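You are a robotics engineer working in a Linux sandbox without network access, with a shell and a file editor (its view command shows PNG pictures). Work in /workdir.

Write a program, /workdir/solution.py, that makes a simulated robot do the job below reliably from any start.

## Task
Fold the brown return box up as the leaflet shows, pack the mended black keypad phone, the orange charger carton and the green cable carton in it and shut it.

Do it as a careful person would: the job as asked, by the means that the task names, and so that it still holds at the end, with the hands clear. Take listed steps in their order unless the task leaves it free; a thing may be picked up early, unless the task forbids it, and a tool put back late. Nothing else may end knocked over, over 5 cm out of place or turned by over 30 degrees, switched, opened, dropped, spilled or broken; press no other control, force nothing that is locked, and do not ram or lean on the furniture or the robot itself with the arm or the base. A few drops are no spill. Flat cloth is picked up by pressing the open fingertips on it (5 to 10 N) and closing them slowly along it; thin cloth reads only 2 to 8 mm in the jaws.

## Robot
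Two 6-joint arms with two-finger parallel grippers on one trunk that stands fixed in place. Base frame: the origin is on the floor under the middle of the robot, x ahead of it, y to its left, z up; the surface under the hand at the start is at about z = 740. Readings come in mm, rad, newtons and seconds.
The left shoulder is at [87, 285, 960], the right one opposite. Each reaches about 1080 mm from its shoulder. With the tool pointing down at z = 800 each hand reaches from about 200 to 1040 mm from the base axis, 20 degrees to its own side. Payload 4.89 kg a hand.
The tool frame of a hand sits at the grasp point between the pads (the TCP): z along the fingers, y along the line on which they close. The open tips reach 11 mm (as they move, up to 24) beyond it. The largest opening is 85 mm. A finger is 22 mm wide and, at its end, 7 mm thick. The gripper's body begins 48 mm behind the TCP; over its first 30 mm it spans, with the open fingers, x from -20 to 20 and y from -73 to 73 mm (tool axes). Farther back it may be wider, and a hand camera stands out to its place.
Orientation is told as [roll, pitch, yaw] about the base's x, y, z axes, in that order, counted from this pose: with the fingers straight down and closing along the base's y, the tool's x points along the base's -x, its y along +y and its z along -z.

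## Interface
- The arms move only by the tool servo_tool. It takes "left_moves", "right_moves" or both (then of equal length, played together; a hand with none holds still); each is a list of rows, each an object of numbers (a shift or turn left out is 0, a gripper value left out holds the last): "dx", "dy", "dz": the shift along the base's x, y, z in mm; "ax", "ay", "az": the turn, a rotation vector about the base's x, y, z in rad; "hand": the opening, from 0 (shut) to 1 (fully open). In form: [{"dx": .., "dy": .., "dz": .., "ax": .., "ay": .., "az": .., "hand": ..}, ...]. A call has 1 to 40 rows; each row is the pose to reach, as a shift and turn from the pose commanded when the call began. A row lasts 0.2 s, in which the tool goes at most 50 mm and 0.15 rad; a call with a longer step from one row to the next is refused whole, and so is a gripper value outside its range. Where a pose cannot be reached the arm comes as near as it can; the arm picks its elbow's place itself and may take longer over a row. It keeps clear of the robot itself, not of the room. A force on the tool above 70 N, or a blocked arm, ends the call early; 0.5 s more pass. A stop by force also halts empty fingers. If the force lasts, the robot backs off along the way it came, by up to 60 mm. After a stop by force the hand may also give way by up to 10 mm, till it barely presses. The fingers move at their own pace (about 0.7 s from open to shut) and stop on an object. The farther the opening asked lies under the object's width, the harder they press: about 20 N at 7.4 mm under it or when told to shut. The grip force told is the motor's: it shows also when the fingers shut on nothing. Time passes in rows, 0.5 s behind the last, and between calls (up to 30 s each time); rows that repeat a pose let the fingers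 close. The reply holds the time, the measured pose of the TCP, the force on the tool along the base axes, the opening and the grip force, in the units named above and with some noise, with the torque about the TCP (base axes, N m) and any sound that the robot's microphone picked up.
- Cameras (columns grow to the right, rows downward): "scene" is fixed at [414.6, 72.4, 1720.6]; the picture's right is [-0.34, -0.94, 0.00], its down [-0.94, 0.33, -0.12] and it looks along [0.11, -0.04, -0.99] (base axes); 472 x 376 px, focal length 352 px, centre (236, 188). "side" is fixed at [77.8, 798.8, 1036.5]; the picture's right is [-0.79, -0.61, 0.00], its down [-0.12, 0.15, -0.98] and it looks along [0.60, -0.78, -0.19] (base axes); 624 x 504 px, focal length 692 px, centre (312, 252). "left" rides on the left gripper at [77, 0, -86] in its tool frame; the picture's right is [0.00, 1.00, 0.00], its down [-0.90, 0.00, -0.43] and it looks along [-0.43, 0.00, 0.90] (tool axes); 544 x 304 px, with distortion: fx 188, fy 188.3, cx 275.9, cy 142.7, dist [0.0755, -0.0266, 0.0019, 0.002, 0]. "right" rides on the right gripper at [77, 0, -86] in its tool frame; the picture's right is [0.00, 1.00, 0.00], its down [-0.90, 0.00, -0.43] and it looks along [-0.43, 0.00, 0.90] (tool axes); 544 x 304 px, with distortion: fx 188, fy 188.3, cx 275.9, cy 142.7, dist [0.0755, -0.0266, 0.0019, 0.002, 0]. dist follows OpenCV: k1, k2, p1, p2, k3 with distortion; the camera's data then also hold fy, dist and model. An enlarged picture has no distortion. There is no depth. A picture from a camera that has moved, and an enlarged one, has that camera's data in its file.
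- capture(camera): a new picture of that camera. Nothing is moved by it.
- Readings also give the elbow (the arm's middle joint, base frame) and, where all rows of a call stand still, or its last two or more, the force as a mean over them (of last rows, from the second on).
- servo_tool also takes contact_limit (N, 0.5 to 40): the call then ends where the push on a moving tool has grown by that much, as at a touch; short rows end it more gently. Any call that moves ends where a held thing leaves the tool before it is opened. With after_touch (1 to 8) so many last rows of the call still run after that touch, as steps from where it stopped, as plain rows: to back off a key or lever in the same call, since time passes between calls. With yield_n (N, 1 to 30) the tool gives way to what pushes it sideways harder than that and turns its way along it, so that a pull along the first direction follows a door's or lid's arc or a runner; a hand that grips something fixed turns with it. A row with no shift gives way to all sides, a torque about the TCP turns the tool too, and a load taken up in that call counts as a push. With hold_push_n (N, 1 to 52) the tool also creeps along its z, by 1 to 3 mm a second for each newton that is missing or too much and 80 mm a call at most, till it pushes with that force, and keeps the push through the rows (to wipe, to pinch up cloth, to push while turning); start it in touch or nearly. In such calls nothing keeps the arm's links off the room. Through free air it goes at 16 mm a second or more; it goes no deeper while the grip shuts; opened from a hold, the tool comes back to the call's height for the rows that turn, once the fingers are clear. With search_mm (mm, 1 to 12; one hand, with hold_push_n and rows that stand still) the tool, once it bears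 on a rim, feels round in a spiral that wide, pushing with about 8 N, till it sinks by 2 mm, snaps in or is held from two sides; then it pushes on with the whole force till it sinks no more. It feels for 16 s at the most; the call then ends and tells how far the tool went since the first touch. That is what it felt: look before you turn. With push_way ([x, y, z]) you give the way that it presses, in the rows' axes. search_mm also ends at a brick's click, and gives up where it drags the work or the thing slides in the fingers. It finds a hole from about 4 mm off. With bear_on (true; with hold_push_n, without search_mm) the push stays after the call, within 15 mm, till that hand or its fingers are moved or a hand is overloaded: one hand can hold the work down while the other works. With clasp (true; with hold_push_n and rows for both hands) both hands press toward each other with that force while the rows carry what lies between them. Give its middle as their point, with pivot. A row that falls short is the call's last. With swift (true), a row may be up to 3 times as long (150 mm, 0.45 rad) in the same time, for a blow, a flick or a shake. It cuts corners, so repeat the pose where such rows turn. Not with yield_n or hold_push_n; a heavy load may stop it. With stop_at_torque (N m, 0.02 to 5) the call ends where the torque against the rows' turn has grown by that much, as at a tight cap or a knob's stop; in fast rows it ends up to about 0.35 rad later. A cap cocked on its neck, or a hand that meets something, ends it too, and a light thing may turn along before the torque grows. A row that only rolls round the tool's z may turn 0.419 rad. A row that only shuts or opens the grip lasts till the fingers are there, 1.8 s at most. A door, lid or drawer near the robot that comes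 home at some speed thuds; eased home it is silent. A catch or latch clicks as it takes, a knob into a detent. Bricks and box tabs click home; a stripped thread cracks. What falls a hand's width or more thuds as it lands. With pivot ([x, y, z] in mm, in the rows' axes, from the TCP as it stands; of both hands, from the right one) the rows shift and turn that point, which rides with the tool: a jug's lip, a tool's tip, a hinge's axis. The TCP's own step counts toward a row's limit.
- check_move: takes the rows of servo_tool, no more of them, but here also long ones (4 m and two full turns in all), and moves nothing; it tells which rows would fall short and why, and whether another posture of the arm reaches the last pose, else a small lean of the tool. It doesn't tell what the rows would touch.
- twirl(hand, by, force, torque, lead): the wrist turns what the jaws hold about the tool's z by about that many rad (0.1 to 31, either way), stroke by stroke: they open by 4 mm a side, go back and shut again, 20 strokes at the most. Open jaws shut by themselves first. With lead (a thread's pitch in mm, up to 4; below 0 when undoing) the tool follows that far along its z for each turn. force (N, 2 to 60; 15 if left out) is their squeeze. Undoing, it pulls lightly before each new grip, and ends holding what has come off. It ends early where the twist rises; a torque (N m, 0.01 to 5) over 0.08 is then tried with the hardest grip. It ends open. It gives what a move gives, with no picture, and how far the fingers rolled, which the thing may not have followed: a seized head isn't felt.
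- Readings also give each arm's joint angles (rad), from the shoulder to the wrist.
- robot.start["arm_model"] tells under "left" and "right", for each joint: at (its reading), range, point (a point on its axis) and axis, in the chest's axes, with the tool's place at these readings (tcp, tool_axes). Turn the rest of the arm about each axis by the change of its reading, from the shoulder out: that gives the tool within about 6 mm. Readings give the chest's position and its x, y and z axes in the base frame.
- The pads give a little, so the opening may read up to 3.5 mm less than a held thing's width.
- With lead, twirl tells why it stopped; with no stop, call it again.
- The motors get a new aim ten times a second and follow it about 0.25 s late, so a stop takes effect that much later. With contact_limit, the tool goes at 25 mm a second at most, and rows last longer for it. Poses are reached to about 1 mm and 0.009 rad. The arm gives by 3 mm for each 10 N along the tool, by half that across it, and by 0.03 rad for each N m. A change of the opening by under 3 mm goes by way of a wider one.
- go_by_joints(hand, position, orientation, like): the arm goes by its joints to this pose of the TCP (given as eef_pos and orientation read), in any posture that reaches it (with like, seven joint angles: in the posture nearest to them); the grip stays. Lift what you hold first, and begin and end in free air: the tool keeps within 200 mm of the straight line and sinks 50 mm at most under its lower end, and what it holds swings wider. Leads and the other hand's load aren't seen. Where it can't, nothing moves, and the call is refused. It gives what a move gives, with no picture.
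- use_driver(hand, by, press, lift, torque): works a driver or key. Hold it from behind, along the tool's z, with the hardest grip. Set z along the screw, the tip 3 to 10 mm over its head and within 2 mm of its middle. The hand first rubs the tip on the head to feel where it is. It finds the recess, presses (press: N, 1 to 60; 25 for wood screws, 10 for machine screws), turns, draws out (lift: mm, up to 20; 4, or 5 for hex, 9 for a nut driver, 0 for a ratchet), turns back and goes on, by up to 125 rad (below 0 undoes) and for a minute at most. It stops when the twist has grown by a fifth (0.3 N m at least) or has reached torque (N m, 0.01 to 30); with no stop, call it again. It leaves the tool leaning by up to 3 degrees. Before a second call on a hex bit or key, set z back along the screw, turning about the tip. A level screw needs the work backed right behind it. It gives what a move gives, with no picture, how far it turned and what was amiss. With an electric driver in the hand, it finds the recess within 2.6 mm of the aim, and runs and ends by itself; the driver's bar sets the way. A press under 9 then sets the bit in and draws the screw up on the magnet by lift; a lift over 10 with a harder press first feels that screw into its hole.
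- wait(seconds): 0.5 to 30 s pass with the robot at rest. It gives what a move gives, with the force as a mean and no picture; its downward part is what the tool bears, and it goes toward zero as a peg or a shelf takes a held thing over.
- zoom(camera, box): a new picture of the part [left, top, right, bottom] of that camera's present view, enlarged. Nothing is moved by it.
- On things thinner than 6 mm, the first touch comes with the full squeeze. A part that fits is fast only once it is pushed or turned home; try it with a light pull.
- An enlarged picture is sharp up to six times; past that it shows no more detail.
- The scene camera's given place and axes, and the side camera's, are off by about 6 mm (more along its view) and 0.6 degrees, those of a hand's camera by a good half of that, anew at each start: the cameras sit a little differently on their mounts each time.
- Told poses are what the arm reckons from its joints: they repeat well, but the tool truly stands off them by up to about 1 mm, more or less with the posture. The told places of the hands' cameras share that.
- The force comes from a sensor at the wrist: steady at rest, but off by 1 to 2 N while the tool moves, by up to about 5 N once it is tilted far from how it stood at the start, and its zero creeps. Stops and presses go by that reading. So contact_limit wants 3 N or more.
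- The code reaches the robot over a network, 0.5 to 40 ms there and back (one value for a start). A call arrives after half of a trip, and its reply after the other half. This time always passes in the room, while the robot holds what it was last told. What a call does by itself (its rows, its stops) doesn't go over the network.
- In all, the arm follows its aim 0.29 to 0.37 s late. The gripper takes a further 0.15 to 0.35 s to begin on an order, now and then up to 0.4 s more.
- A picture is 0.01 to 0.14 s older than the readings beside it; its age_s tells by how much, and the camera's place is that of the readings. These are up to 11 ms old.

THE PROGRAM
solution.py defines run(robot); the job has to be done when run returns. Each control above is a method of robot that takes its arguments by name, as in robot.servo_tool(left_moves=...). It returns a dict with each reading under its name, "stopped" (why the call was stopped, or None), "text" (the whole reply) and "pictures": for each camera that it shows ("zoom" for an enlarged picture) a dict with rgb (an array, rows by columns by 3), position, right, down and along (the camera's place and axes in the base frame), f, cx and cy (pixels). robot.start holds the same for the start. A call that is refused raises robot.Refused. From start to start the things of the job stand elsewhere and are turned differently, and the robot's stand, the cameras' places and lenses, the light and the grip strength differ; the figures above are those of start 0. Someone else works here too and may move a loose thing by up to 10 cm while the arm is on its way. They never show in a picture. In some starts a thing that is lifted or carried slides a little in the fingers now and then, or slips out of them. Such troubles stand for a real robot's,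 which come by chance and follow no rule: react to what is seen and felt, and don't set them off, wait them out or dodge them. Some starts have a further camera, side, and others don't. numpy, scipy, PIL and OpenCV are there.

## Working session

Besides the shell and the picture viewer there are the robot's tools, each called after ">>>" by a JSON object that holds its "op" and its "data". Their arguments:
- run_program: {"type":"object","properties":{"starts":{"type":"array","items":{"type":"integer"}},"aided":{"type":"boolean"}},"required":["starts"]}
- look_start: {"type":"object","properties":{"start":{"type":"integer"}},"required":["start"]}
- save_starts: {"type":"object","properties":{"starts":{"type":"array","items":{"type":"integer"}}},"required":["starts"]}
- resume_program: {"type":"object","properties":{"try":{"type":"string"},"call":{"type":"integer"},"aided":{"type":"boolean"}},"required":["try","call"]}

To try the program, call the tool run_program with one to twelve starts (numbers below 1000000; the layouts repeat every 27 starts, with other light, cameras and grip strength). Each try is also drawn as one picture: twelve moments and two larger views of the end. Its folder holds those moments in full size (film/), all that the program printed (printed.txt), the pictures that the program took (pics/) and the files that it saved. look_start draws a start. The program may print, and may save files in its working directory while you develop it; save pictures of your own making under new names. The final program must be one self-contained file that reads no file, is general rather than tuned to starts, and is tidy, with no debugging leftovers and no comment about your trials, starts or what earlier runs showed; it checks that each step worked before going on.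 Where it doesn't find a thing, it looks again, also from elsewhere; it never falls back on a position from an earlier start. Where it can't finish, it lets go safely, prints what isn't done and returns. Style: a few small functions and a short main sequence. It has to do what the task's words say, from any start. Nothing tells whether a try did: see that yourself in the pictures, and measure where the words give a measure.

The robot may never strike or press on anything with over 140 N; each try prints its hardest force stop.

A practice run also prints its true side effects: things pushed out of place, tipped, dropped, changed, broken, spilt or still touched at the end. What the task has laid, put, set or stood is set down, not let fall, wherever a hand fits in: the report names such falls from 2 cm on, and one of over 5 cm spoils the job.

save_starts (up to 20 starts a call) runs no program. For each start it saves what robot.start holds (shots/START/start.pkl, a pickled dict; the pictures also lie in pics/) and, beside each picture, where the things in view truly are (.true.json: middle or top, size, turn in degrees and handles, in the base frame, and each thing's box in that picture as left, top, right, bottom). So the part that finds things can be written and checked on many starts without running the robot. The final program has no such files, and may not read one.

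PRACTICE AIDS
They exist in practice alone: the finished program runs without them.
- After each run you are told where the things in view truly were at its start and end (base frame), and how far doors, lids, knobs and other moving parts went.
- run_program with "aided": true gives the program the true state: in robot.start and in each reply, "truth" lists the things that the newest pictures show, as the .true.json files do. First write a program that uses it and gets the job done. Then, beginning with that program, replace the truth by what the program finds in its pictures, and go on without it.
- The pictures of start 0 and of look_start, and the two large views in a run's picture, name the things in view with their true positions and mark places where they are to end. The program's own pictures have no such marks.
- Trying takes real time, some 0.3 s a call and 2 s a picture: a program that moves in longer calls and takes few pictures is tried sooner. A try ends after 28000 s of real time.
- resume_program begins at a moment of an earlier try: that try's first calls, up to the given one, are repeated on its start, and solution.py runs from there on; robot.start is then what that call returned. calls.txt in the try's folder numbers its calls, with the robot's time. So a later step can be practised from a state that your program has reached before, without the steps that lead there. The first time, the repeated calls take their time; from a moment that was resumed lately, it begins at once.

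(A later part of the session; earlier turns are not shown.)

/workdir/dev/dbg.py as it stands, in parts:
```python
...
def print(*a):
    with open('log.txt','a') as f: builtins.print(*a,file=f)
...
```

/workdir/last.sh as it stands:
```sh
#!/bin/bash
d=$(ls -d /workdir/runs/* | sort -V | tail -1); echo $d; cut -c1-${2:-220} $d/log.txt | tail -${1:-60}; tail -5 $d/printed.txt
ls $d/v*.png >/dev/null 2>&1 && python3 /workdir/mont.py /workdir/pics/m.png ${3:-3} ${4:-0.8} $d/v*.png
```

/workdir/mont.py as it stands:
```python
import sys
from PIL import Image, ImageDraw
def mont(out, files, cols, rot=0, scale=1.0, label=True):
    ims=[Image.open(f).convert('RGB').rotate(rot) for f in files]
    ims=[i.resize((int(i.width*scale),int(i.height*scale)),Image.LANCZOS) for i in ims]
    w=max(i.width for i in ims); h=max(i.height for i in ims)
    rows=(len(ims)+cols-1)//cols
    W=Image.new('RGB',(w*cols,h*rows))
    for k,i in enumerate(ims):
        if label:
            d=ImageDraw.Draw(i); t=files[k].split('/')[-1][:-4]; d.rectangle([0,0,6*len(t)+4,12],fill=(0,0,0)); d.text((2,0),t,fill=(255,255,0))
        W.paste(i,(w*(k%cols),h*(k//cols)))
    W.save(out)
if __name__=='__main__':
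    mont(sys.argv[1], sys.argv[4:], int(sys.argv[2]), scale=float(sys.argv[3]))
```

```bash
cd /workdir; ./last.sh 40 260
```

```text
/workdir/runs/036_start24
[568.  69. 740.] 0.0
#4 t131 press: r e=[ 0.1 -0.4  3. ] F=[2.  1.8 5.6] g=0.0/33N l e=[ 2.9 -0.3 10.2] F=[ 0.7  0.4 23.9] g=0.0/32N | [0. 0.] 0 0 LS=91 RS=91 LFE=93 RFE=93 LBE=90 RBE=87 FW=91 WT=98 IW=38
#6 t134 in: l e=[-2.3 -1.8 14. ] F=[-17.   -0.4  37.8] g=0.0/31N r e=[ 7.7 -0.2  2.1] F=[23.7  3.7 -2.9] g=0.0/31N | [-6. -1.] -3 0 LS=91 RS=91 LFE=90 RFE=90 LBE=90 RBE=87 FW=89 WT=95 IW=65
#7 t135 in -63: l e=[-2.9 -2.1 14.2] F=[-18.8  -1.   37.9] g=0.0/31N r e=[ 7.1 -0.6  3.5] F=[21.4  3.3  0.9] g=0.0/31N | [-7. -1.] -3 0 LS=91 RS=91 LFE=90 RFE=90 LBE=90 RBE=87 FW=89 WT=80 IW=87
#8 t136 in -67: l e=[-3.1 -2.2 14.1] F=[-19.   -1.2  38.4] g=0.0/31N r e=[7.6 0.  3.8] F=[21.9  3.   0.9] g=0.0/31N | [-7. -1.] -4 0 LS=91 RS=91 LFE=90 RFE=90 LBE=90 RBE=87 FW=89 WT=73 IW=99
#9 t137 in -71: l e=[-3.6 -2.5 13.9] F=[-20.7  -2.   39.4] g=0.0/31N r e=[6.5 0.2 3.7] F=[21.1  4.7  1.7] g=0.0/31N | [-7. -2.] -4 0 LS=91 RS=91 LFE=90 RFE=90 LBE=90 RBE=87 FW=90 WT=70 IW=110
#10 t138 in -75: l e=[-4.1 -2.9 13.9] F=[-22.2  -3.1  39.3] g=0.0/31N r e=[9.3 0.3 3.8] F=[30.5  6.5 -0.6] g=0.0/30N | [-8. -2.] -4 0 LS=91 RS=91 LFE=90 RFE=90 LBE=90 RBE=87 FW=90 WT=71 IW=109
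#12 t139 out -69: l e=[-4.3 -2.7 13.9] F=[-20.9  -2.9  38.9] g=0.0/31N r e=[ 3.  -0.1  4.2] F=[11.3  2.2  5. ] g=0.0/31N | [-8. -2.] -5 0 LS=91 RS=91 LFE=90 RFE=90 LBE=90 RBE=87 FW=90 WT=79 IW=101
   SOUND heard: click, click
#13 t140 out -63: l e=[-2.9 -2.6 14. ] F=[-17.8  -2.2  38.3] g=0.0/32N r e=[-0.3 -0.7  1.7] F=[3.1 1.6 1.6] g=0.0/31N | [-7. -2.] -5 0 LS=91 RS=91 LFE=90 RFE=90 LBE=90 RBE=87 FW=90 WT=80 IW=99
#14 t142 out -57: l e=[-1.7 -2.3 13.8] F=[-13.9  -2.   37.2] g=0.0/31N r e=[-0.5 -0.4  0.9] F=[0.6 1.2 0.6] g=0.0/33N | [-5. -1.] -5 0 LS=91 RS=91 LFE=90 RFE=90 LBE=90 RBE=87 FW=90 WT=80 IW=99
#15 t143 out -51: l e=[-1.4 -2.2 13.8] F=[-13.4  -2.3  36.7] g=0.0/32N r e=[-0.5  0.   0.6] F=[0.1 1.3 0.4] g=0.0/33N | [-5. -1.] -5 0 LS=91 RS=91 LFE=90 RFE=90 LBE=90 RBE=87 FW=90 WT=80 IW=99
#16 t144 out -45: l e=[-1.2 -2.2 13.9] F=[-13.2  -2.2  36.1] g=0.0/31N r e=[-0.6  0.1  0.7] F=[0.3 1.2 0.2] g=0.0/33N | [-5. -1.] -5 0 LS=91 RS=91 LFE=90 RFE=90 LBE=90 RBE=87 FW=90 WT=80 IW=99
#17 t146 released: l e=[-0.8 -2.1 14.2] F=[-12.3  -1.9  35.7] g=0.0/31N r e=[-0.5  0.2  0.6] F=[ 0.7  1.4 -0.1] g=0.0/33N | [-5. -1.] -5 0 LS=91 RS=91 LFE=90 RFE=90 LBE=90 RBE=87 FW=90 WT=80 IW=99
#19 t148 top50: r e=[-0.8  0.1  1.3] F=[-2.   2.   3.8] g=0.0/33N | [-4. -1.] -5 0 LS=91 RS=91 LFE=90 RFE=90 LBE=90 RBE=87 FW=90 WT=80 IW=99
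#20 t149 top46: r e=[-0.1 -0.2  4.8] F=[-0.5  1.2 10.6] g=0.0/32N | [-4. -1.] -5 0 LS=91 RS=91 LFE=90 RFE=90 LBE=90 RBE=87 FW=90 WT=81 IW=98
#21 t150 top42: r e=[ 0.2 -0.1  8.2] F=[-1.1  0.4 17.8] g=0.0/33N | [-4. -1.] -5 0 LS=91 RS=91 LFE=90 RFE=90 LBE=90 RBE=87 FW=90 WT=85 IW=94
#22 t150 top39: r e=[ 0.4 -0.2 10.8] F=[-2.6 -0.2 23.8] g=0.0/33N | [-4. -1.] -5 0 LS=91 RS=91 LFE=90 RFE=90 LBE=90 RBE=87 FW=91 WT=88 IW=91
#23 t152 done: r e=[-1.3 -0.6  0.3] F=[0.4 1.3 0.3] g=0.0/34N | [-4. -1.] -5 0 LS=91 RS=91 LFE=90 RFE=90 LBE=90 RBE=87 FW=89 WT=89 IW=90
```

```bash
cd /workdir
cat > /tmp/g1.py <<'EOF'
import pickle,cv2,numpy as np
rows=[]
for n in (0,8,14,18):
    V=pickle.load(open(f'/workdir/runs/034_start{n}/views.pkl','rb'))
    rows.append(np.hstack([V[i]['pic']['rgb'] for i in (0,1,3)]))
cv2.imwrite('/workdir/pics/m.png',np.vstack(rows)[...,::-1])
EOF
python3 /tmp/g1.py
```

```text
(no output)
```

View /workdir/pics/m.png

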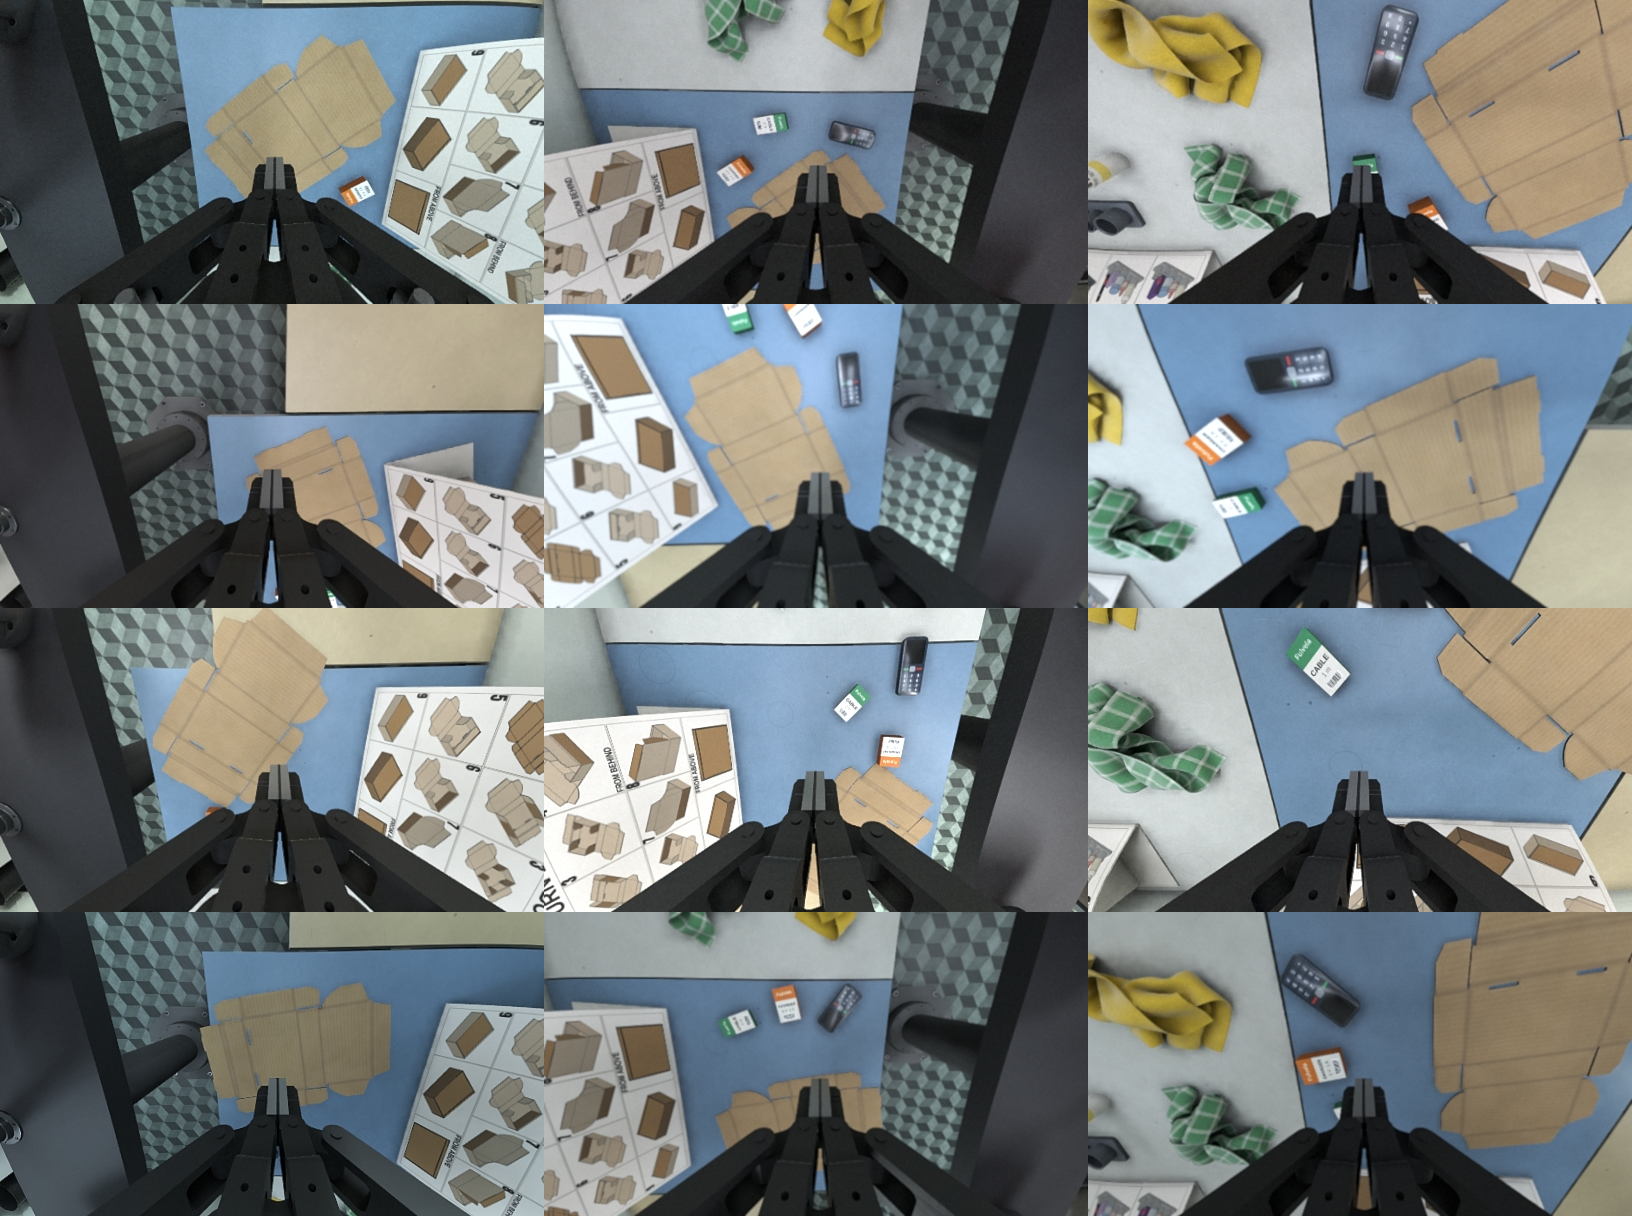

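```bash
cd /workdir; cat > /tmp/g2.py <<'EOF'
import pickle,cv2,numpy as np,json,glob
for n in sorted(int(d.split('/')[-1]) for d in glob.glob('/workdir/shots/*')):
    T={t['name']:t for t in json.load(open(f'/workdir/shots/{n}/pics/000_scene.true.json'))['things']}
    b=T.get('brown return box'); print(n,b and (b['centre'],(b['yaw']+270)%360-180),[(T[k]['centre'],T[k]['size']) if k in T else None for k in ('mended black keypad phone',)], [T[k]['centre'][:2] if k in T else None for k in ('orange charger carton','green cable carton')])
ims=[cv2.imread(f'/workdir/shots/{n}/pics/000_right.png') for n in (0,8)]
import os
fs=sorted(glob.glob('/workdir/runs/033_start24/pics/*right.png')); print(fs)
cv2.imwrite('/workdir/pics/m.png',cv2.resize(np.hstack(ims),None,fx=1.5,fy=1.5))
EOF
python3 /tmp/g2.py
```

```text
0 ([541.0, 148.0, 741.0], 36.0) [([458.0, -68.0, 748.0], [45.0, 104.0, 16.0])] [[733.0, 21.0], [641.0, -94.0]]
1 ([498.0, 211.0, 741.0], 26.0) [([606.0, -167.0, 748.0], [45.0, 104.0, 16.0])] [[654.0, -47.0], [453.0, -16.0]]
2 ([371.0, 53.0, 741.0], 21.0) [([296.0, -238.0, 748.0], [45.0, 104.0, 16.0])] [[500.0, -204.0], [547.0, -108.0]]
3 ([645.0, 106.0, 741.0], 175.0) [([521.0, -132.0, 748.0], [45.0, 104.0, 16.0])] [[641.0, -160.0], [779.0, -156.0]]
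4 ([458.0, 144.0, 741.0], -13.0) [([446.0, -122.0, 748.0], [45.0, 104.0, 16.0])] [[613.0, -99.0], [746.0, -61.0]]
5 ([516.0, -41.0, 741.0], 36.0) [([602.0, -281.0, 748.0], [45.0, 104.0, 16.0])] [[810.0, -205.0], [723.0, -203.0]]
6 ([397.0, 142.0, 741.0], 8.0) [([396.0, -107.0, 748.0], [45.0, 104.0, 16.0])] [[502.0, -75.0], [602.0, -83.0]]
7 ([443.0, 105.0, 741.0], -19.0) [([348.0, -105.0, 748.0], [45.0, 104.0, 16.0])] [[657.0, -86.0], [457.0, -130.0]]
8 ([627.0, 10.0, 741.0], -66.0) [([471.0, -195.0, 748.0], [45.0, 104.0, 16.0])] [[565.0, -313.0], [684.0, -317.0]]
9 ([362.0, 128.0, 741.0], 2.0) [([484.0, -225.0, 748.0], [45.0, 104.0, 16.0])] [[487.0, -133.0], [303.0, -111.0]]
10 ([491.0, 146.0, 741.0], 118.0) [([553.0, -93.0, 748.0], [45.0, 104.0, 16.0])] [[372.0, -65.0], [638.0, -105.0]]
11 ([549.0, -36.0, 741.0], -23.0) [([422.0, -226.0, 748.0], [45.0, 104.0, 16.0])] [[609.0, -283.0], [704.0, -288.0]]
12 ([502.0, -34.0, 741.0], 107.0) [([696.0, -201.0, 748.0], [45.0, 104.0, 16.0])] [[583.0, -275.0], [754.0, -319.0]]
13 ([536.0, 65.0, 741.0], -8.0) [([438.0, -165.0, 748.0], [45.0, 104.0, 16.0])] [[664.0, -211.0], [552.0, -153.0]]
14 ([418.0, 168.0, 741.0], 54.0) [([350.0, -219.0, 748.0], [45.0, 104.0, 16.0])] [[372.0, -48.0], [462.0, -153.0]]
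15 ([543.0, 176.0, 741.0], 14.0) [([510.0, -92.0, 748.0], [45.0, 104.0, 16.0])] [[632.0, -80.0], [745.0, -60.0]]
16 ([418.0, 132.0, 741.0], 55.0) [([599.0, -192.0, 748.0], [45.0, 104.0, 16.0])] [[352.0, -88.0], [564.0, -51.0]]
17 ([559.0, 204.0, 741.0], -154.0) [([458.0, -139.0, 748.0], [45.0, 104.0, 16.0])] [[546.0, -104.0], [667.0, -9.0]]
18 ([528.0, 149.0, 741.0], 9.0) [([488.0, -155.0, 748.0], [45.0, 104.0, 16.0])] [[597.0, -165.0], [708.0, -123.0]]
19 ([334.0, 181.0, 741.0], 4.0) [([463.0, -78.0, 748.0], [45.0, 104.0, 16.0])] [[356.0, -49.0], [575.0, -94.0]]
20 ([610.0, 211.0, 741.0], 140.0) [([430.0, 82.0, 748.0], [45.0, 104.0, 16.0])] [[687.0, -79.0], [549.0, -10.0]]
21 ([599.0, -10.0, 741.0], 21.0) [([586.0, -218.0, 748.0], [45.0, 104.0, 16.0])] [[586.0, -330.0], [687.0, -307.0]]
22 ([443.0, 115.0, 741.0], 8.0) [([595.0, -110.0, 748.0], [45.0, 104.0, 16.0])] [[454.0, -89.0], [708.0, -137.0]]
23 ([519.0, 203.0, 741.0], 154.0) [([421.0, -78.0, 748.0], [45.0, 104.0, 16.0])] [[550.0, -112.0], [709.0, 47.0]]
24 ([524.0, 34.0, 741.0], -5.0) [([507.0, -213.0, 748.0], [45.0, 104.0, 16.0])] [[645.0, -195.0], [777.0, -201.0]]
25 ([484.0, 116.0, 741.0], 63.0) [([332.0, -65.0, 748.0], [45.0, 104.0, 16.0])] [[630.0, -115.0], [653.0, -10.0]]
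26 ([511.0, 10.0, 741.0], 53.0) [([356.0, -176.0, 748.0], [45.0, 104.0, 16.0])] [[649.0, -172.0], [483.0, -242.0]]
[]
```

View /workdir/pics/m.png

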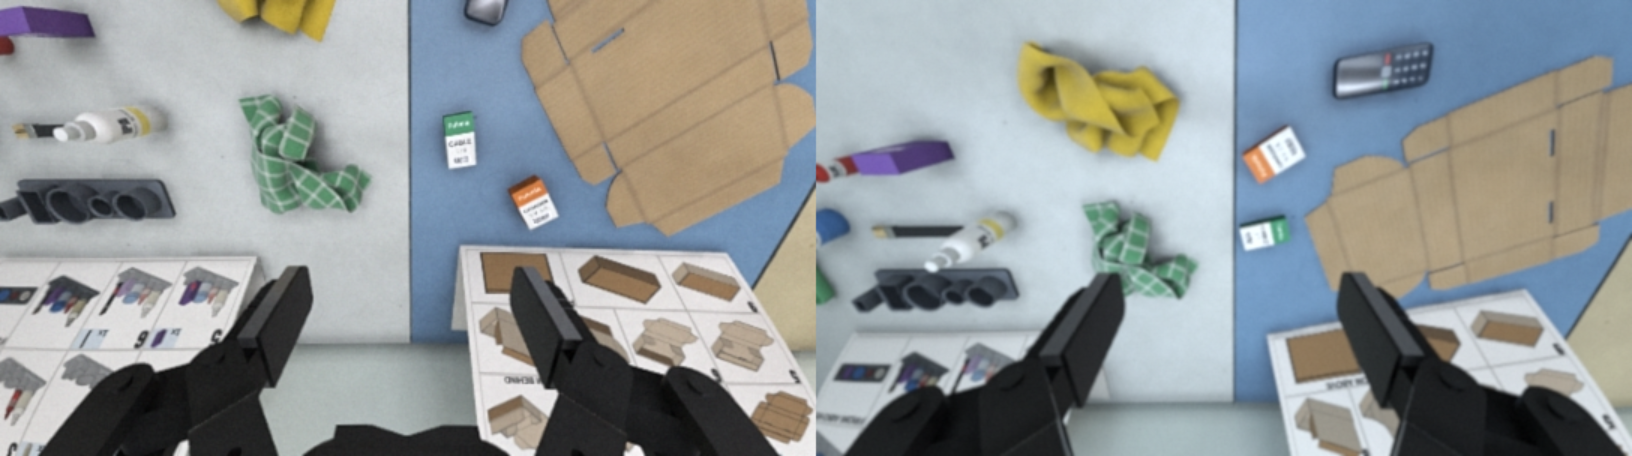

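```bash
cd /workdir; cut -c1-230 runs/032*/log.txt; echo; cut -c1-230 runs/033*/log.txt
```

```text
[521.  70. 740.] 0.0
#12 t170 hold: l e=[ 0.5  0.  10.9] F=[-7.7  1.7 22.5] g=0.0/31N | [0. 0.] 0 0 LS=90 RS=90 LBE=89 RBE=86 IW=92
#17 t176 edge low=-0.1 reach=-4.0 push=8.0: r e=[ 3.2 -1.4  0.9] F=[ 8.3 -0.9  0.1] g=0.0/31N | [-1.  1.] 0 0 LS=90 RS=90 LBE=89 RBE=86 IW=92 FL=1
#18 t179 lifted: r e=[ 3.  -0.9  3.7] F=[10.1 -1.3  3.3] g=0.0/31N | [-2.  3.] -1 0 LS=90 RS=90 LBE=89 RBE=86 IW=92 FL=48
#19 t181 let go: r e=[ 0.  -0.5  0.5] F=[0.5 0.4 0. ] g=0.0/33N | [-2.  3.] -1 0 LS=90 RS=90 LBE=89 RBE=86 IW=92 FL=19
#22 t186 hold: l e=[-0.   0.1  9.6] F=[-4.7  2.  23.2] g=0.0/30N | [-1.  3.] -1 0 LS=90 RS=90 LFE=90 RFE=90 LBE=89 RBE=86 FW=89 WT=88 IW=92 FL=19
#23 t188 back (20, 190): r e=[ 0.9 -0.6  0.3] F=[ 4.5 -0.5  0.5] g=0.0/31N l e=[-0.  -0.   9.6] F=[-5.2  1.9 22.3] g=0.0/30N | [-1.  3.] -1 0 LS=90 LFE=90 RFE=90 LBE=89 FW=89 WT=88 IW=92 BW=7 LID=8 FL=35
#24 t190 back (60, 187): r e=[ 0.  -0.4  0.7] F=[ 2.  -0.1  0. ] g=0.0/30N l e=[ 0.1 -0.   9.6] F=[-5.6  1.8 22.4] g=0.0/30N | [-1.  3.] -1 0 LS=90 LFE=90 RFE=90 LBE=89 RBE=86 FW=89 WT=88 IW=92 BW=28 LID=34 FL=28
#25 t192 back (90, 185): r e=[-0.3 -0.1  0.5] F=[1.5 0.9 0.4] g=0.0/33N l e=[ 0.1 -0.   9.6] F=[-4.7  2.  22.5] g=0.0/30N | [-1.  3.] -1 0 LS=90 LFE=90 RFE=90 LBE=89 FW=89 WT=88 IW=92 BW=48 LID=49 FL=28
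#26 t194 back (108, 185): r e=[ 0.2 -0.7  0.7] F=[1.  0.9 1.7] g=0.0/31N l e=[ 0.2 -0.   9.6] F=[-4.7  1.4 22. ] g=0.0/30N | [-1.  3.] -1 0 LS=90 LFE=90 RFE=90 LBE=89 FW=89 WT=88 IW=92 BW=63 LID=52 FL=27
#29 t197 back released: r e=[ 0.   0.  -0.1] F=[ 0.   0.5 -0.2] g=0.0/32N l e=[ 0.3 -0.1  9.6] F=[-4.8  1.  21.8] g=0.0/30N | [-1.  3.] -1 0 LS=90 RS=90 LBE=89 RBE=87 FW=89 WT=88 IW=92 BW=26 LID=24 FL=21
#31 t203 laid back: r e=[ 0.6 -0.7  0.3] F=[-1.3  1.7  1.5] g=0.0/33N l e=[ 0.5 -0.1  9.6] F=[-4.6  1.4 22.7] g=0.0/30N | [-1.  3.] -1 0 LS=90 RS=90 LBE=89 RBE=87 FW=89 WT=88 IW=92 LID=4 FL=21
#33 t205 hold: r e=[ 0.1 -0.4 11.2] F=[-5.7 -0.2 23.6] g=0.0/31N | [-1.  3.] -1 0 LS=90 RS=90 LBE=89 RBE=87 FW=89 WT=88 IW=92 FL=21
#36 t210 tray free: r e=[ 0.2 -0.3 11.2] F=[-6.3 -0.3 23.5] g=0.0/31N | [0. 3.] -1 8 LS=90 RS=90 LBE=89 RBE=87 WT=88 IW=92 BW=6 LID=2 FL=21
#41 t216 edge low=-0.7 reach=-2.8 push=4.3: l e=[0.2 1.9 1. ] F=[ 0.9  4.2 -0.1] g=0.0/31N | [0. 3.] -1 8 LS=90 RS=90 LBE=89 RBE=87 WT=88 IW=92 BW=6 LID=2 FL=21
#42 t219 lifted: l e=[0.3 3.6 2.9] F=[-2.6  9.4  4.3] g=0.0/31N | [0. 3.] -1 8 LS=90 RS=90 LBE=89 RBE=87 WT=88 IW=92 BW=6 LID=2 FL=21 LW=51
#43 t220 let go: l e=[-0.2 -0.1  1.2] F=[ 0.1 -0.1  0.3] g=0.0/30N | [0. 3.] -1 8 LS=90 RS=90 LBE=89 RBE=87 WT=88 IW=92 BW=6 LID=2 FL=21 LW=21
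#44 t223 upright: l e=[0.  0.6 1.7] F=[0.8 3.1 0.7] g=0.0/31N | [0. 3.] -1 8 LS=90 RS=90 LBE=89 RBE=87 WT=88 IW=92 BW=6 LID=2 FL=21 LW=89
#45 t224 over: l e=[-0.1 -0.2  2.3] F=[0.2 0.3 3.1] g=0.0/31N | [0. 3.] -1 8 LS=90 RS=90 LBE=89 RBE=87 WT=88 IW=92 BW=6 LID=2 FL=21 LW=158
#47 t230 folded: l e=[-0.4  0.5  1.1] F=[-0.4  0.1 -0.7] g=0.0/30N | [0. 3.] -1 8 LS=90 RS=90 LBE=89 RBE=87 WT=88 IW=92 BW=6 LID=2 FL=21 LW=90
#51 t235 hold: l e=[ 0.8  0.4 10.8] F=[-6.6  1.7 21.4] g=0.0/30N | [0. 3.] -1 9 LS=90 RS=90 LBE=89 RBE=87 WT=88 IW=92 BW=6 LID=3 FL=21 LW=90
#57 t242 edge low=-0.3 reach=-2.8 push=9.8: r e=[-0.6 -3.8  0.5] F=[-1.5 -9.5  3. ] g=0.0/31N | [0. 3.] -1 9 LS=90 RS=90 LBE=89 RBE=87 WT=88 IW=92 BW=6 LID=3 FL=21 LW=90
#58 t245 lifted: r e=[ 0.1 -1.9  0.1] F=[ 0.8 -3.   1.1] g=0.0/31N | [0. 3.] -1 9 LS=90 RS=90 LBE=89 RBE=87 WT=88 IW=92 BW=6 LID=3 FL=21 LW=90 RW=55
#59 t247 let go: r e=[ 0.1 -0.1  0.6] F=[0.7 0.2 0.5] g=0.0/33N | [0. 3.] -1 9 LS=90 RS=90 LBE=89 RBE=87 WT=88 IW=92 BW=6 LID=3 FL=21 LW=90 RW=24
#60 t249 upright: r e=[ 0.3 -1.4  0.4] F=[ 1.  -3.4  1.5] g=0.0/31N | [0. 3.] -1 9 LS=90 RS=90 LBE=89 RBE=87 WT=88 IW=92 BW=6 LID=3 FL=21 LW=90 RW=91
#61 t251 over: r e=[ 0.2 -0.5  1.5] F=[ 1.6 -1.9  2.2] g=0.0/31N | [1. 3.] -1 9 LS=90 RS=90 LBE=89 RBE=87 WT=88 IW=92 BW=6 LID=3 FL=21 LW=90 RW=161
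#63 t257 folded: r e=[-0.2 -0.6  0. ] F=[ 1.2  0.3 -0.3] g=0.0/33N | [1. 3.] -1 9 LS=90 RS=90 LBE=89 RBE=87 WT=88 IW=92 BW=6 LID=3 FL=21 LW=90 RW=92
#66 t263 upright: r e=[1.2 0.1 1.3] F=[4.5 0.3 0.6] g=0.0/31N | [1. 3.] -1 9 LS=90 RS=90 LBE=89 RBE=87 IW=92 BW=6 LID=3 FL=89 LW=90 RW=92
#67 t264 over: r e=[ 1.2 -0.5  1. ] F=[ 5.   0.3 -0.1] g=0.0/31N | [1. 3.] -1 9 LS=90 RS=90 LBE=89 RBE=87 IW=92 BW=6 LID=3 FL=117 LW=90 RW=92
#68 t267 folded: r e=[-0.5  0.1 -0.2] F=[ 1.2  0.1 -0.7] g=0.0/33N | [1. 3.] -1 9 LS=90 RS=90 LBE=89 RBE=87 IW=92 BW=6 LID=3 FL=59 LW=90 RW=92
#72 t274 tray down: r e=[ 0.4  0.1 -0.2] F=[0.8 1.  0.3] g=0.0/34N | [0. 3.] -1 0 LS=90 RS=90 LBE=89 RBE=87 FW=89 WT=87 IW=92 BW=7 LID=8 FL=59 LW=90
#73 t276 clear: r e=[ 0.2  0.2 -0.2] F=[ 1.5 -0.1  0. ] g=0.0/33N | [0. 3.] -1 0 LS=90 RS=90 LBE=89 RBE=87 FW=89 WT=87 IW=92 BW=7 LID=8 LW=90 RW=92

[521.  73. 740.] -1.0
#7 t290 gripped: r e=[-0.5 -0.2  1.3] F=[0.8 0.2 2.6] g=44.8/40N | [0. 0.] 0 0 LS=90 RS=90 LFE=90 LBE=89 RBE=87 FW=89 WT=87 IW=92 LW=90 RW=92
#10 t296 set down: r e=[-0.2 -0.1  1.3] F=[ 0.6  0.7 -0.3] g=44.8/40N | [0. 0.] 0 0 LS=90 RS=90 LFE=90 LBE=89 RBE=87 FW=89 WT=87 IW=92 BW=7 LID=8 LW=90
#12 t298 let go: r e=[-0.8 -0.5  1.6] F=[ 1.2  0.2 -0.4] g=51.2/0N | [0. 0.] 0 0 LS=90 RS=90 LFE=90 LBE=89 RBE=87 FW=89 WT=87 IW=92 BW=7 LID=8 LW=90
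#16 t306 gripped: r e=[-1.  -0.5  0.5] F=[ 0.8  0.2 -0.3] g=44.0/40N | [0. 0.] 0 0 LS=90 RS=90 LFE=90 LBE=89 RBE=87 BW=7 LID=8 FL=59 LW=90 RW=92
#19 t312 set down: r e=[-0.4 -0.8  0.7] F=[ 0.6  0.7 -0.7] g=44.0/40N | [0. 0.] 0 0 LS=90 RS=90 LFE=90 LBE=89 RBE=87 FW=89 WT=87 IW=92 BW=7 LID=8 RW=92
#21 t314 let go: r e=[-1.1  0.2  0.7] F=[ 1.1  0.1 -0.6] g=50.1/0N | [0. 0.] 0 0 LS=90 RS=90 LFE=90 LBE=89 RBE=87 FW=89 WT=87 IW=92 BW=7 LID=8 RW=92
#25 t321 gripped: r e=[-0.5 -0.2  0.9] F=[0.9 0.1 0.1] g=68.9/39N | [0. 0.] 0 0 LS=90 RS=90 LFE=90 LBE=89 RBE=87 LID=8 FL=59 LW=90 RW=92
#28 t327 set down: r e=[-0.9  0.1  1. ] F=[ 0.8  0.4 -0.2] g=68.9/39N | [0. 0.] 0 0 LS=90 RS=90 LFE=90 LBE=89 RBE=87 FW=89 WT=87 IW=92 BW=7 LID=8 LW=90
#30 t329 let go: r e=[-1.  -0.1  0.3] F=[ 1.2  0.9 -0.7] g=76.4/0N | [0. 0.] 0 0 LS=90 RS=90 LFE=90 LBE=89 RBE=87 FW=89 WT=87 IW=92 BW=7 LID=8 LW=90
mended black keypad phone [22.5 29.4 11. ] 179.0 0
orange charger carton [  0.9 -51.   15. ] 91.0 0
green cable carton [-22.4  24.6  12. ] 179.0 0
#35 t335 ready: l e=[0.5 0.1 5.6] F=[-3.2  1.5 14.4] g=0.0/30N r e=[-0.7  0.4  0.9] F=[ 2.6  2.6 -0.1] g=0.0/33N | [0. 0.] 0 0 LS=90 LFE=90 LBE=89 FW=90 WT=88 IW=92 BW=7 LID=8 FL=59 LW=90 RW=92
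#36 t338 rising: l e=[0.5 0.1 5.6] F=[-3.   1.7 13.4] g=0.0/30N r e=[-0.8  0.3  0.5] F=[2.2 1.1 0.2] g=0.0/31N | [0. 0.] 0 0 LS=90 LFE=90 LBE=89 RBE=87 FW=90 WT=88 IW=92 LID=31 FL=59 LW=90 RW=92
#37 t340 lid45: l e=[0.4 0.1 5.6] F=[-3.8  1.3 14.2] g=0.0/29N r e=[-0.6  0.6  1.3] F=[1.7 1.1 0.9] g=0.0/33N | [0. 0.] 0 0 LS=90 RS=90 LFE=90 LBE=90 FW=90 WT=88 IW=92 LID=44 FL=59 LW=90 RW=92
#39 t342 left off: l e=[-0.2  0.  -0.2] F=[-0.6  0.4 -1.3] g=0.0/30N r e=[-1.1  0.6  1.2] F=[1.2 2.3 1.5] g=0.0/33N | [-2. -1.] -1 0 LS=90 RS=90 LBE=90 RBE=90 FW=89 WT=88 BW=90 LID=43 FL=59 LW=90 RW=92
#40 t343 lid66: l e=[ 0.3  0.  -0.1] F=[-0.6  0.4 -1.3] g=0.0/30N r e=[-0.4  0.6  1. ] F=[1.1 1.6 1.9] g=0.0/33N | [-3.  -1.1] -2 0 LS=90 RS=90 LBE=90 RBE=90 FW=89 WT=88 BW=90 LID=64 FL=59 LW=90 RW=92
#41 t345 taken over: l e=[0.3 0.5 0.4] F=[-0.8 -0.2 -0.4] g=0.0/30N r e=[-0.4  0.5  0.7] F=[0.8 1.2 0.2] g=0.0/33N | [-3.  -1.1] -2 0 LS=90 RS=90 LBE=90 RBE=90 FW=89 WT=88 BW=90 LID=67 FL=63 LW=90 RW=92
#43 t347 backed: l e=[0.2 0.7 0.3] F=[-1.4  0.4 -0.3] g=0.0/29N r e=[-0.7 -0.3  0.7] F=[ 0.7  2.  -0.1] g=0.0/34N | [-3.  -1.1] -2 0 RS=90 LFE=90 LBE=90 RBE=90 FW=89 WT=88 BW=90 LID=66 FL=66 LW=90 RW=92
#44 t348 flap bent: l e=[-0.8  0.6  0.3] F=[-4.3  1.6  1.1] g=0.0/31N r e=[-0.2 -0.2  0.9] F=[ 3.4 -0.3  0.2] g=0.0/31N | [-1. -1.] -3 0 LS=90 RS=90 LFE=90 RBE=89 FW=89 WT=88 BW=86 LID=71 FL=97 LW=90 RW=92
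#46 t350 flap in: l e=[-0.2  0.5  0.2] F=[-3.7  0.5 -0.4] g=0.0/31N r e=[-0.6  0.3  1. ] F=[2.6 0.1 0.8] g=0.0/30N | [-1. -1.] -3 0 LS=90 LFE=90 RBE=89 FW=89 WT=88 IW=92 BW=87 LID=81 FL=94 LW=90 RW=92
#48 t352 released: l e=[0.1 0.6 0.2] F=[-0.6  0.5 -1.1] g=0.0/30N r e=[-0.8  0.4  0.8] F=[0.9 1.5 0.2] g=0.0/32N | [-2. -1.] -3 0 RS=90 LFE=90 RBE=89 FW=89 WT=88 IW=92 BW=86 LID=80 FL=93 LW=90 RW=92
#50 t354 pressed: l e=[ 0.3  0.6 -0. ] F=[-1.7  0.4  0.3] g=0.0/30N r e=[-0.4  0.4  0.7] F=[ 0.5  2.  -0.1] g=0.0/33N | [-2. -1.] -3 0 LS=90 LFE=90 RBE=89 FW=89 WT=88 IW=92 BW=87 LID=95 FL=85 LW=90 RW=91
#52 t356 left up: l e=[-0.1  0.6 -0.5] F=[-0.5 -0.1 -1.4] g=0.0/30N r e=[-0.4  0.4  0.6] F=[0.3 1.8 0.1] g=0.0/33N | [-2. -1.] -3 0 RS=90 LFE=90 RBE=89 FW=89 WT=88 IW=92 BW=87 LID=95 FL=85 LW=90 RW=91
#53 t358 right up: l e=[-0.1  0.6 -0.7] F=[-1.   0.3 -1.2] g=0.0/30N r e=[-0.5  0.5  0.6] F=[ 1.1  1.7 -0.3] g=0.0/34N | [-2. -1.] -3 0 LS=90 LFE=90 RBE=89 FW=89 WT=88 IW=92 BW=87 LID=95 FL=85 LW=90 RW=91
#57 t370 end: | [-2. -1.] -3 0 LS=90 RS=90 LBE=89 RBE=89 WT=88 IW=92 BW=87 LID=95 FL=85 LW=90 RW=91
```

```bash
cd /workdir; cut -c1-200 runs/026*/log.txt | head -50; echo; cut -c1-200 runs/021*/log.txt | head -60
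```

```text
#5 t5 squeezed: l e=[0.2 1.2 0.6] F=[-0.2  5.3  0.1] g=0 r e=[ 0.  -1.2  0.5] F=[-0.8 -7.4  4.1] g=0 | [0. 0.] 0 0 
#6 t8 carried: l e=[0.  1.  0.1] F=[-0.4  4.8  0. ] g=0 r e=[ 0.  -1.7 -0.2] F=[-0.1 -5.7  1.8] g=0 | [0. 0.] 0 0 
#7 t10 let go: l e=[ 0.1 -0.4 -0.4] F=[-0.1  0.1 -0.2] g=0 r e=[-0.3 -0.4 -0.1] F=[ 0.4 -0.3 -0.5] g=0 | [0. 0.] 0 0 
#11 t16 hold: l e=[ 0.7 -0.4 10.9] F=[-6.7  1.2 25.5] g=21 | [0. 0.] 0 0 
#16 t21 edge low=-0.3 reach=-3.2 push=8.5: r e=[ 0.3 -3.   0.4] F=[ 0.4 -8.8  1.3] g=0 | [0. 0.] 0 0 
#17 t22 side20: r e=[ 0.1 -3.5 -0.2] F=[ 1.1 -8.8 -1.3] g=0 | [0. 0.] 0 0 RS=17
#18 t24 side80: r e=[ 0.4 -3.   9.6] F=[-3.6 -6.4 22.4] g=0 | [0. 1.] 0 0 RS=78
#19 t26 side135: r e=[ 0.  -0.8  0.7] F=[ 1.8 -0.6  2.8] g=0 | [0. 1.] 0 0 RS=134
#20 t27 side145: r e=[-0.5 -2.1  2.8] F=[ 0.6 -7.7  7. ] g=0 | [0. 1.] 0 0 RS=140 RFE=-9 RBE=-9
#21 t28 side155: r e=[ 0.  -2.8  5.2] F=[ -1.5 -10.9  12.7] g=0 | [0. 1.] 0 0 RS=146 RFE=-23 RBE=-23
#22 t29 side165: r e=[ 0.  -1.6  5.7] F=[-1.6 -5.8 12.9] g=0 | [0. 1.] 0 0 RS=156 RFE=-58 RBE=-58
#25 t35 side done: r e=[-0.3  0.3 -0.7] F=[-0.1  1.1  0.3] g=0 | [0. 1.] 0 0 RS=91 RFE=-38 RBE=-38
#29 t41 hold: r e=[ 0.2 -0.2 11. ] F=[-6.4 -1.5 27.8] g=21 | [0. 1.] 0 0 RS=91 RFE=-38 RBE=-38
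#35 t46 edge low=-0.5 reach=-3.2 push=11.4: l e=[-0.2  3.6  0.7] F=[ 0.4 11.5 -0.4] g=0 | [1. 1.] 0 0 RS=91 RFE=-38 RBE=-38
#36 t48 side20: l e=[-0.2  2.5 -0.6] F=[ 1.7  8.8 -1.8] g=0 | [1. 1.] 0 0 LS=18 RS=91 RFE=-38 RBE=-38
#37 t50 side80: l e=[0.5 3.3 9.4] F=[-6.1  9.3 21.7] g=0 | [1. 0.] 0 0 LS=79 RS=91 RFE=-38 RBE=-38
#38 t51 side135: l e=[-0.1  0.1  0.9] F=[-1.4  3.1  2.8] g=0 | [1. 0.] 0 0 LS=135 RS=91 RFE=-38 RBE=-38
#39 t52 side145: l e=[-0.4  1.8  2.9] F=[-1.2  7.7  6.8] g=0 | [1. 0.] 0 0 LS=140 RS=91 LFE=-10 RFE=-38 LBE=-10 RBE=-38
#40 t53 side155: l e=[-0.3  2.5  5.5] F=[-4.5  9.2 13. ] g=0 | [1. 0.] 0 0 LS=146 RS=91 LFE=-24 RFE=-38 LBE=-24 RBE=-38
#41 t54 side165: l e=[-0.1  2.3  7.3] F=[-3.3  9.7 16.8] g=0 | [1. 0.] 0 0 LS=153 RS=91 LFE=-48 RFE=-38 LBE=-48 RBE=-38
#44 t61 side done: l e=[ 0.3 -0.5  0.1] F=[-1.1  0.5 -0.7] g=0 | [1. 0.] 0 0 LS=91 RS=91 LFE=-39 RFE=-38 LBE=-39 RBE=-38
#46 t69 ear swept: l e=[ 0.3 -0.   0. ] F=[ 0.2 -0.4 -0.1] g=0 | [1. 1.] 0 0 LS=82 RS=91 LFE=-39 RFE=-38 LBE=171 RBE=-38
#47 t71 ear done: l e=[-0.1  0.2  0.3] F=[-0.5  0.4 -0.9] g=0 | [1. 1.] 0 0 LS=82 RS=91 RFE=-38 LBE=90 RBE=-38
#49 t77 ear swept: l e=[ 0.5 -0.1  0.2] F=[ 0.2 -0.3  0.5] g=0 | [3. 1.] -1 0 LS=80 RS=91 LFE=167 RFE=-38 LBE=90 RBE=-38
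#50 t79 ear done: l e=[0.3 0.1 0. ] F=[-1.5  0.7 -1.7] g=0 | [3. 1.] -1 0 LS=78 RS=91 LFE=86 RFE=-38 LBE=90 RBE=-38
#54 t87 hold: l e=[ 1.1  0.2 10.9] F=[-6.9  1.2 25.3] g=21 | [3. 0.] -1 0 LS=78 RS=91 LFE=86 RFE=-38 LBE=90 RBE=-38
#57 t94 ear swept: r e=[-0.6 -0.1  0.5] F=[ 1.   1.2 -0.3] g=0 | [2. 0.] -2 0 LS=78 RS=82 LFE=86 RFE=-38 LBE=90 RBE=171
#58 t97 ear done: r e=[-0.5 -0.  -0.6] F=[1.  1.6 0.4] g=0 | [2. 0.] -2 0 LS=78 RS=82 LFE=86 LBE=90 RBE=87
#60 t102 ear swept: r e=[ 0.2  0.  -0.4] F=[ 0.6  0.9 -0.2] g=0 | [5. 1.] 0 0 LS=78 RS=79 LFE=86 RFE=171 LBE=90 RBE=87
#61 t104 ear done: r e=[-0.   0.4 -0.4] F=[-0.6  1.2  0.4] g=0 | [5. 1.] 0 0 LS=78 RS=77 LFE=86 RFE=87 LBE=90 RBE=87
   STOP stopped in row 1 (left hand): the held thing left the tool; the commanded pose is now the measured one
#65 t109 hold: l e=[-0.3  0.  10.1] F=[-7.8  1.6 26.4] g=0 | [5. 1.] 0 0 LS=78 RS=77 LFE=86 RFE=87 LBE=90 RBE=87
#70 t114 edge low=-0.3 reach=-2.4 push=1.2: r e=[-0.4 -0.4  0.3] F=[-0.5 -0.5  1. ] g=0 | [5. 1.] 0 0 LS=78 RS=77 LFE=86 RFE=87 LBE=90 RBE=87
#71 t115 edge low=-0.3 reach=-4.3 push=0.6: r e=[-0.4 -0.1  0.4] F=[ 0.1 -0.4 -0.1] g=0 | [5. 1.] 0 0 LS=78 RS=77 LFE=86 RFE=87 LBE=90 RBE=87
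#72 t116 edge low=-0.3 reach=-6.5 push=2.8: r e=[-1.2  0.2  0.5] F=[-2.1  0.1  0.1] g=0 | [5. 1.] 0 0 LS=78 RS=77 LFE=86 RFE=87 LBE=90 RBE=87
#73 t117 edge low=-0.3 reach=-7.8 push=5.9: r e=[-2.   0.   0.5] F=[-5.2  0.   0.3] g=0 | [6. 1.] 0 0 LS=78 RS=77 LFE=86 RFE=87 LBE=90 RBE=87
#74 t119 curled: r e=[-1.9  0.1  1.4] F=[-6.1 -1.1  3.5] g=0 | [8. 1.] 0 0 LS=78 RS=77 LFE=86 RFE=87 LBE=90 RBE=87 WT=42 IW=20
#76 t123 released: r e=[-1.   0.   0.4] F=[0.2 2.1 0.1] g=0 | [8. 1.] 0 0 LS=78 RS=77 LFE=86 RFE=87 LBE=90 RBE=87 WT=16 IW=5
#77 t128 front: r e=[-0.8  0.1  2.9] F=[-1.   1.6  4.5] g=0 | [8. 1.] 0 0 LS=79 RS=78 LFE=90 RFE=91 LBE=90 RBE=87 FW=76 WT=63 IW=18
#78 t129 press (-41, 56): r e=[-0.4  0.   3. ] F=[0.3 1.3 5.2] g=0 | [8. 1.] 0 0 LS=84 RS=83 LFE=92 RFE=94 LBE=90 RBE=87 FW=78 WT=74 IW=18
#80 t130 press (-44, 48): r e=[-0.6 -0.1  3. ] F=[-0.6  2.1  5.4] g=0 | [8. 1.] 0 0 LS=88 RS=88 LFE=92 RFE=94 LBE=90 RBE=87 FW=79 WT=84 IW=17
#81 t131 press (-45, 40): r e=[-1.  -0.1  7.7] F=[-2.4  0.4 16. ] g=0 | [8. 1.] 0 0 LS=90 RS=90 LFE=92 RFE=93 LBE=90 RBE=87 FW=80 WT=91 IW=17
#83 t132 press (-44, 32): r e=[ 0.5 -0.2 14.7] F=[-1.5  0.7 30.8] g=0 | [8. 1.] 0 0 LS=90 RS=91 LFE=92 RFE=94 LBE=90 RBE=87 FW=81 WT=88 IW=24
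real 277.6340219974518

#5 t5 squeezed: l e=[0.7 1.2 0.4] F=[-0.7  4.7  2. ] g=0 r e=[-0.2 -1.4  0.5] F=[ 0.2 -6.   4. ] g=0 | [0. 0.] 0 0 
#6 t8 carried: l e=[0.1 1.3 0.3] F=[-0.4  5.   0. ] g=0 r e=[-0.3 -1.3 -0.5] F=[-0.3 -5.8  1.3] g=0 | [0. 0.] 0 0 
#7 t10 let go: l e=[ 0.  -0.5 -0.6] F=[ 0.   0.1 -0.1] g=0 r e=[-0.5  0.  -0.4] F=[ 0.5 -0.4 -0.6] g=0 | [-1.  0.] 0 0 
#11 t16 hold: l e=[ 0.1 -0.2  7.9] F=[-5.8  1.2 19.6] g=20 | [-1.  0.] 0 0 
#16 t21 edge low=-0.3 reach=-3.2 push=7.3: r e=[-0.1 -2.8  0.3] F=[-0.2 -7.5  0. ] g=0 | [0. 0.] 0 0 
#17 t22 side20: r e=[-0.1 -3.2 -0.6] F=[ 1.5 -8.3 -1.5] g=0 | [0. 1.] 0 0 RS=17
#18 t24 side80: r e=[-0.4 -1.3  0.5] F=[ 0.6 -2.1  1.4] g=0 | [0. 2.] 0 0 RS=77
#19 t26 side135: r e=[-0.4 -0.7  0.7] F=[ 0.2 -1.6  1.7] g=0 | [0. 2.] 0 0 RS=133
#21 t32 side done: r e=[-0.6  0.1 -0.2] F=[-0.3  1.9  0. ] g=0 | [0. 2.] 0 0 RS=76
#25 t37 hold: r e=[-0.1  0.2  8.2] F=[-3.8  0.4 20.7] g=20 | [0. 2.] 0 0 RS=76
#31 t42 edge low=-0.3 reach=-3.2 push=11.4: l e=[0.2 3.4 0.5] F=[ 0.6 11.7 -0.1] g=0 | [0. 1.] 0 0 RS=76
#32 t44 side20: l e=[ 0.1  2.5 -0.3] F=[ 2.6  8.2 -1.5] g=0 | [0. 1.] 0 0 LS=18 RS=76
#33 t46 side80: l e=[0.2 1.  0.9] F=[-2.1  4.9 -0.7] g=0 | [1. 0.] 0 0 LS=80 RS=76
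#34 t47 side135: l e=[0.  0.4 0.7] F=[-0.1  4.9  0.9] g=0 | [1. 0.] 0 0 LS=135 RS=76
#36 t54 side done: l e=[-0.6 -0.3  0. ] F=[-0.8  0.5 -1.8] g=0 | [1. 0.] 0 0 LS=77 RS=76 LFE=-1 LBE=-1
#38 t60 ear swept: l e=[-0.5 -0.   0.2] F=[ 0.3 -1.1  0.2] g=0 | [1. 1.] 0 0 LS=70 RS=76 LFE=-1 LBE=166
#39 t63 ear done: l e=[-0.4 -0.8  0.7] F=[-0.3  0.4 -1.4] g=0 | [1. 1.] 0 0 LS=70 RS=76 LBE=84
#41 t68 ear swept: l e=[-0.3 -0.1  0.3] F=[-0.2 -0.4  0.2] g=0 | [1. 1.] 0 0 LS=69 RS=76 LFE=164 LBE=84
#42 t70 ear done: l e=[-0.7 -0.5  0.6] F=[-1.4  0.5 -1.7] g=0 | [1. 1.] 0 0 LS=69 RS=76 LFE=83 LBE=84
#46 t77 hold: l e=[ 0.4 -0.5  8.2] F=[-4.3  1.2 18.7] g=20 | [1. 1.] 0 0 LS=69 RS=76 LFE=83 LBE=84
#49 t84 ear swept: r e=[-0.5  0.4  0.1] F=[0.5 0.7 0. ] g=0 | [1. 1.] 0 0 LS=69 RS=70 LFE=83 LBE=84 RBE=167
#50 t86 ear done: r e=[-0.1  0.3  0.5] F=[ 0.7  1.9 -0.1] g=0 | [1. 1.] 0 0 LS=69 RS=69 LFE=83 LBE=84 RBE=84
#52 t91 ear swept: r e=[-0.1  0.1  0.1] F=[0.3 0.5 0.6] g=0 | [2. 1.] 0 0 LS=69 RS=69 LFE=83 RFE=166 LBE=84 RBE=84
#53 t94 ear done: r e=[-0.2  0.4  0.1] F=[-0.4  1.   0.5] g=0 | [2. 1.] 0 0 LS=69 RS=67 LFE=83 RFE=84 LBE=84 RBE=84
#58 t99 edge low=-0.4 reach=-3.6 push=5.6: r e=[-1.5  0.1  0.7] F=[-5.  -0.4  1.3] g=0 | [2. 1.] 0 0 LS=69 RS=67 LFE=83 RFE=84 LBE=84 RBE=84
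#59 t101 front12: r e=[-2.9 -0.7 -0.2] F=[-7.8 -1.7  0.7] g=0 | [4. 1.] 0 0 LS=69 RS=67 LFE=83 RFE=84 LBE=84 RBE=84 FW=6 WT=5 IW=4
#60 t102 front30: r e=[-2.6 -0.5  0.2] F=[-8.6 -1.9  2.3] g=0 | [5. 1.] 1 0 LS=69 RS=67 LFE=83 RFE=84 LBE=84 RBE=84 FW=13 WT=15 IW=14
#61 t104 front60: r e=[-0.7 -0.1  1.2] F=[-2.8  0.   0.3] g=0 | [5. 1.] 1 0 LS=69 RS=67 LFE=83 RFE=84 LBE=84 RBE=84 WT=2 IW=-2
#63 t105 front85: r e=[-0.4 -0.2 -0.4] F=[-1.6 -0.3  0.1] g=0 | [5. 1.] 1 0 LS=69 RS=67 LFE=83 RFE=84 LBE=84 RBE=84 WT=2 IW=-2
real 161.1168704032898
```

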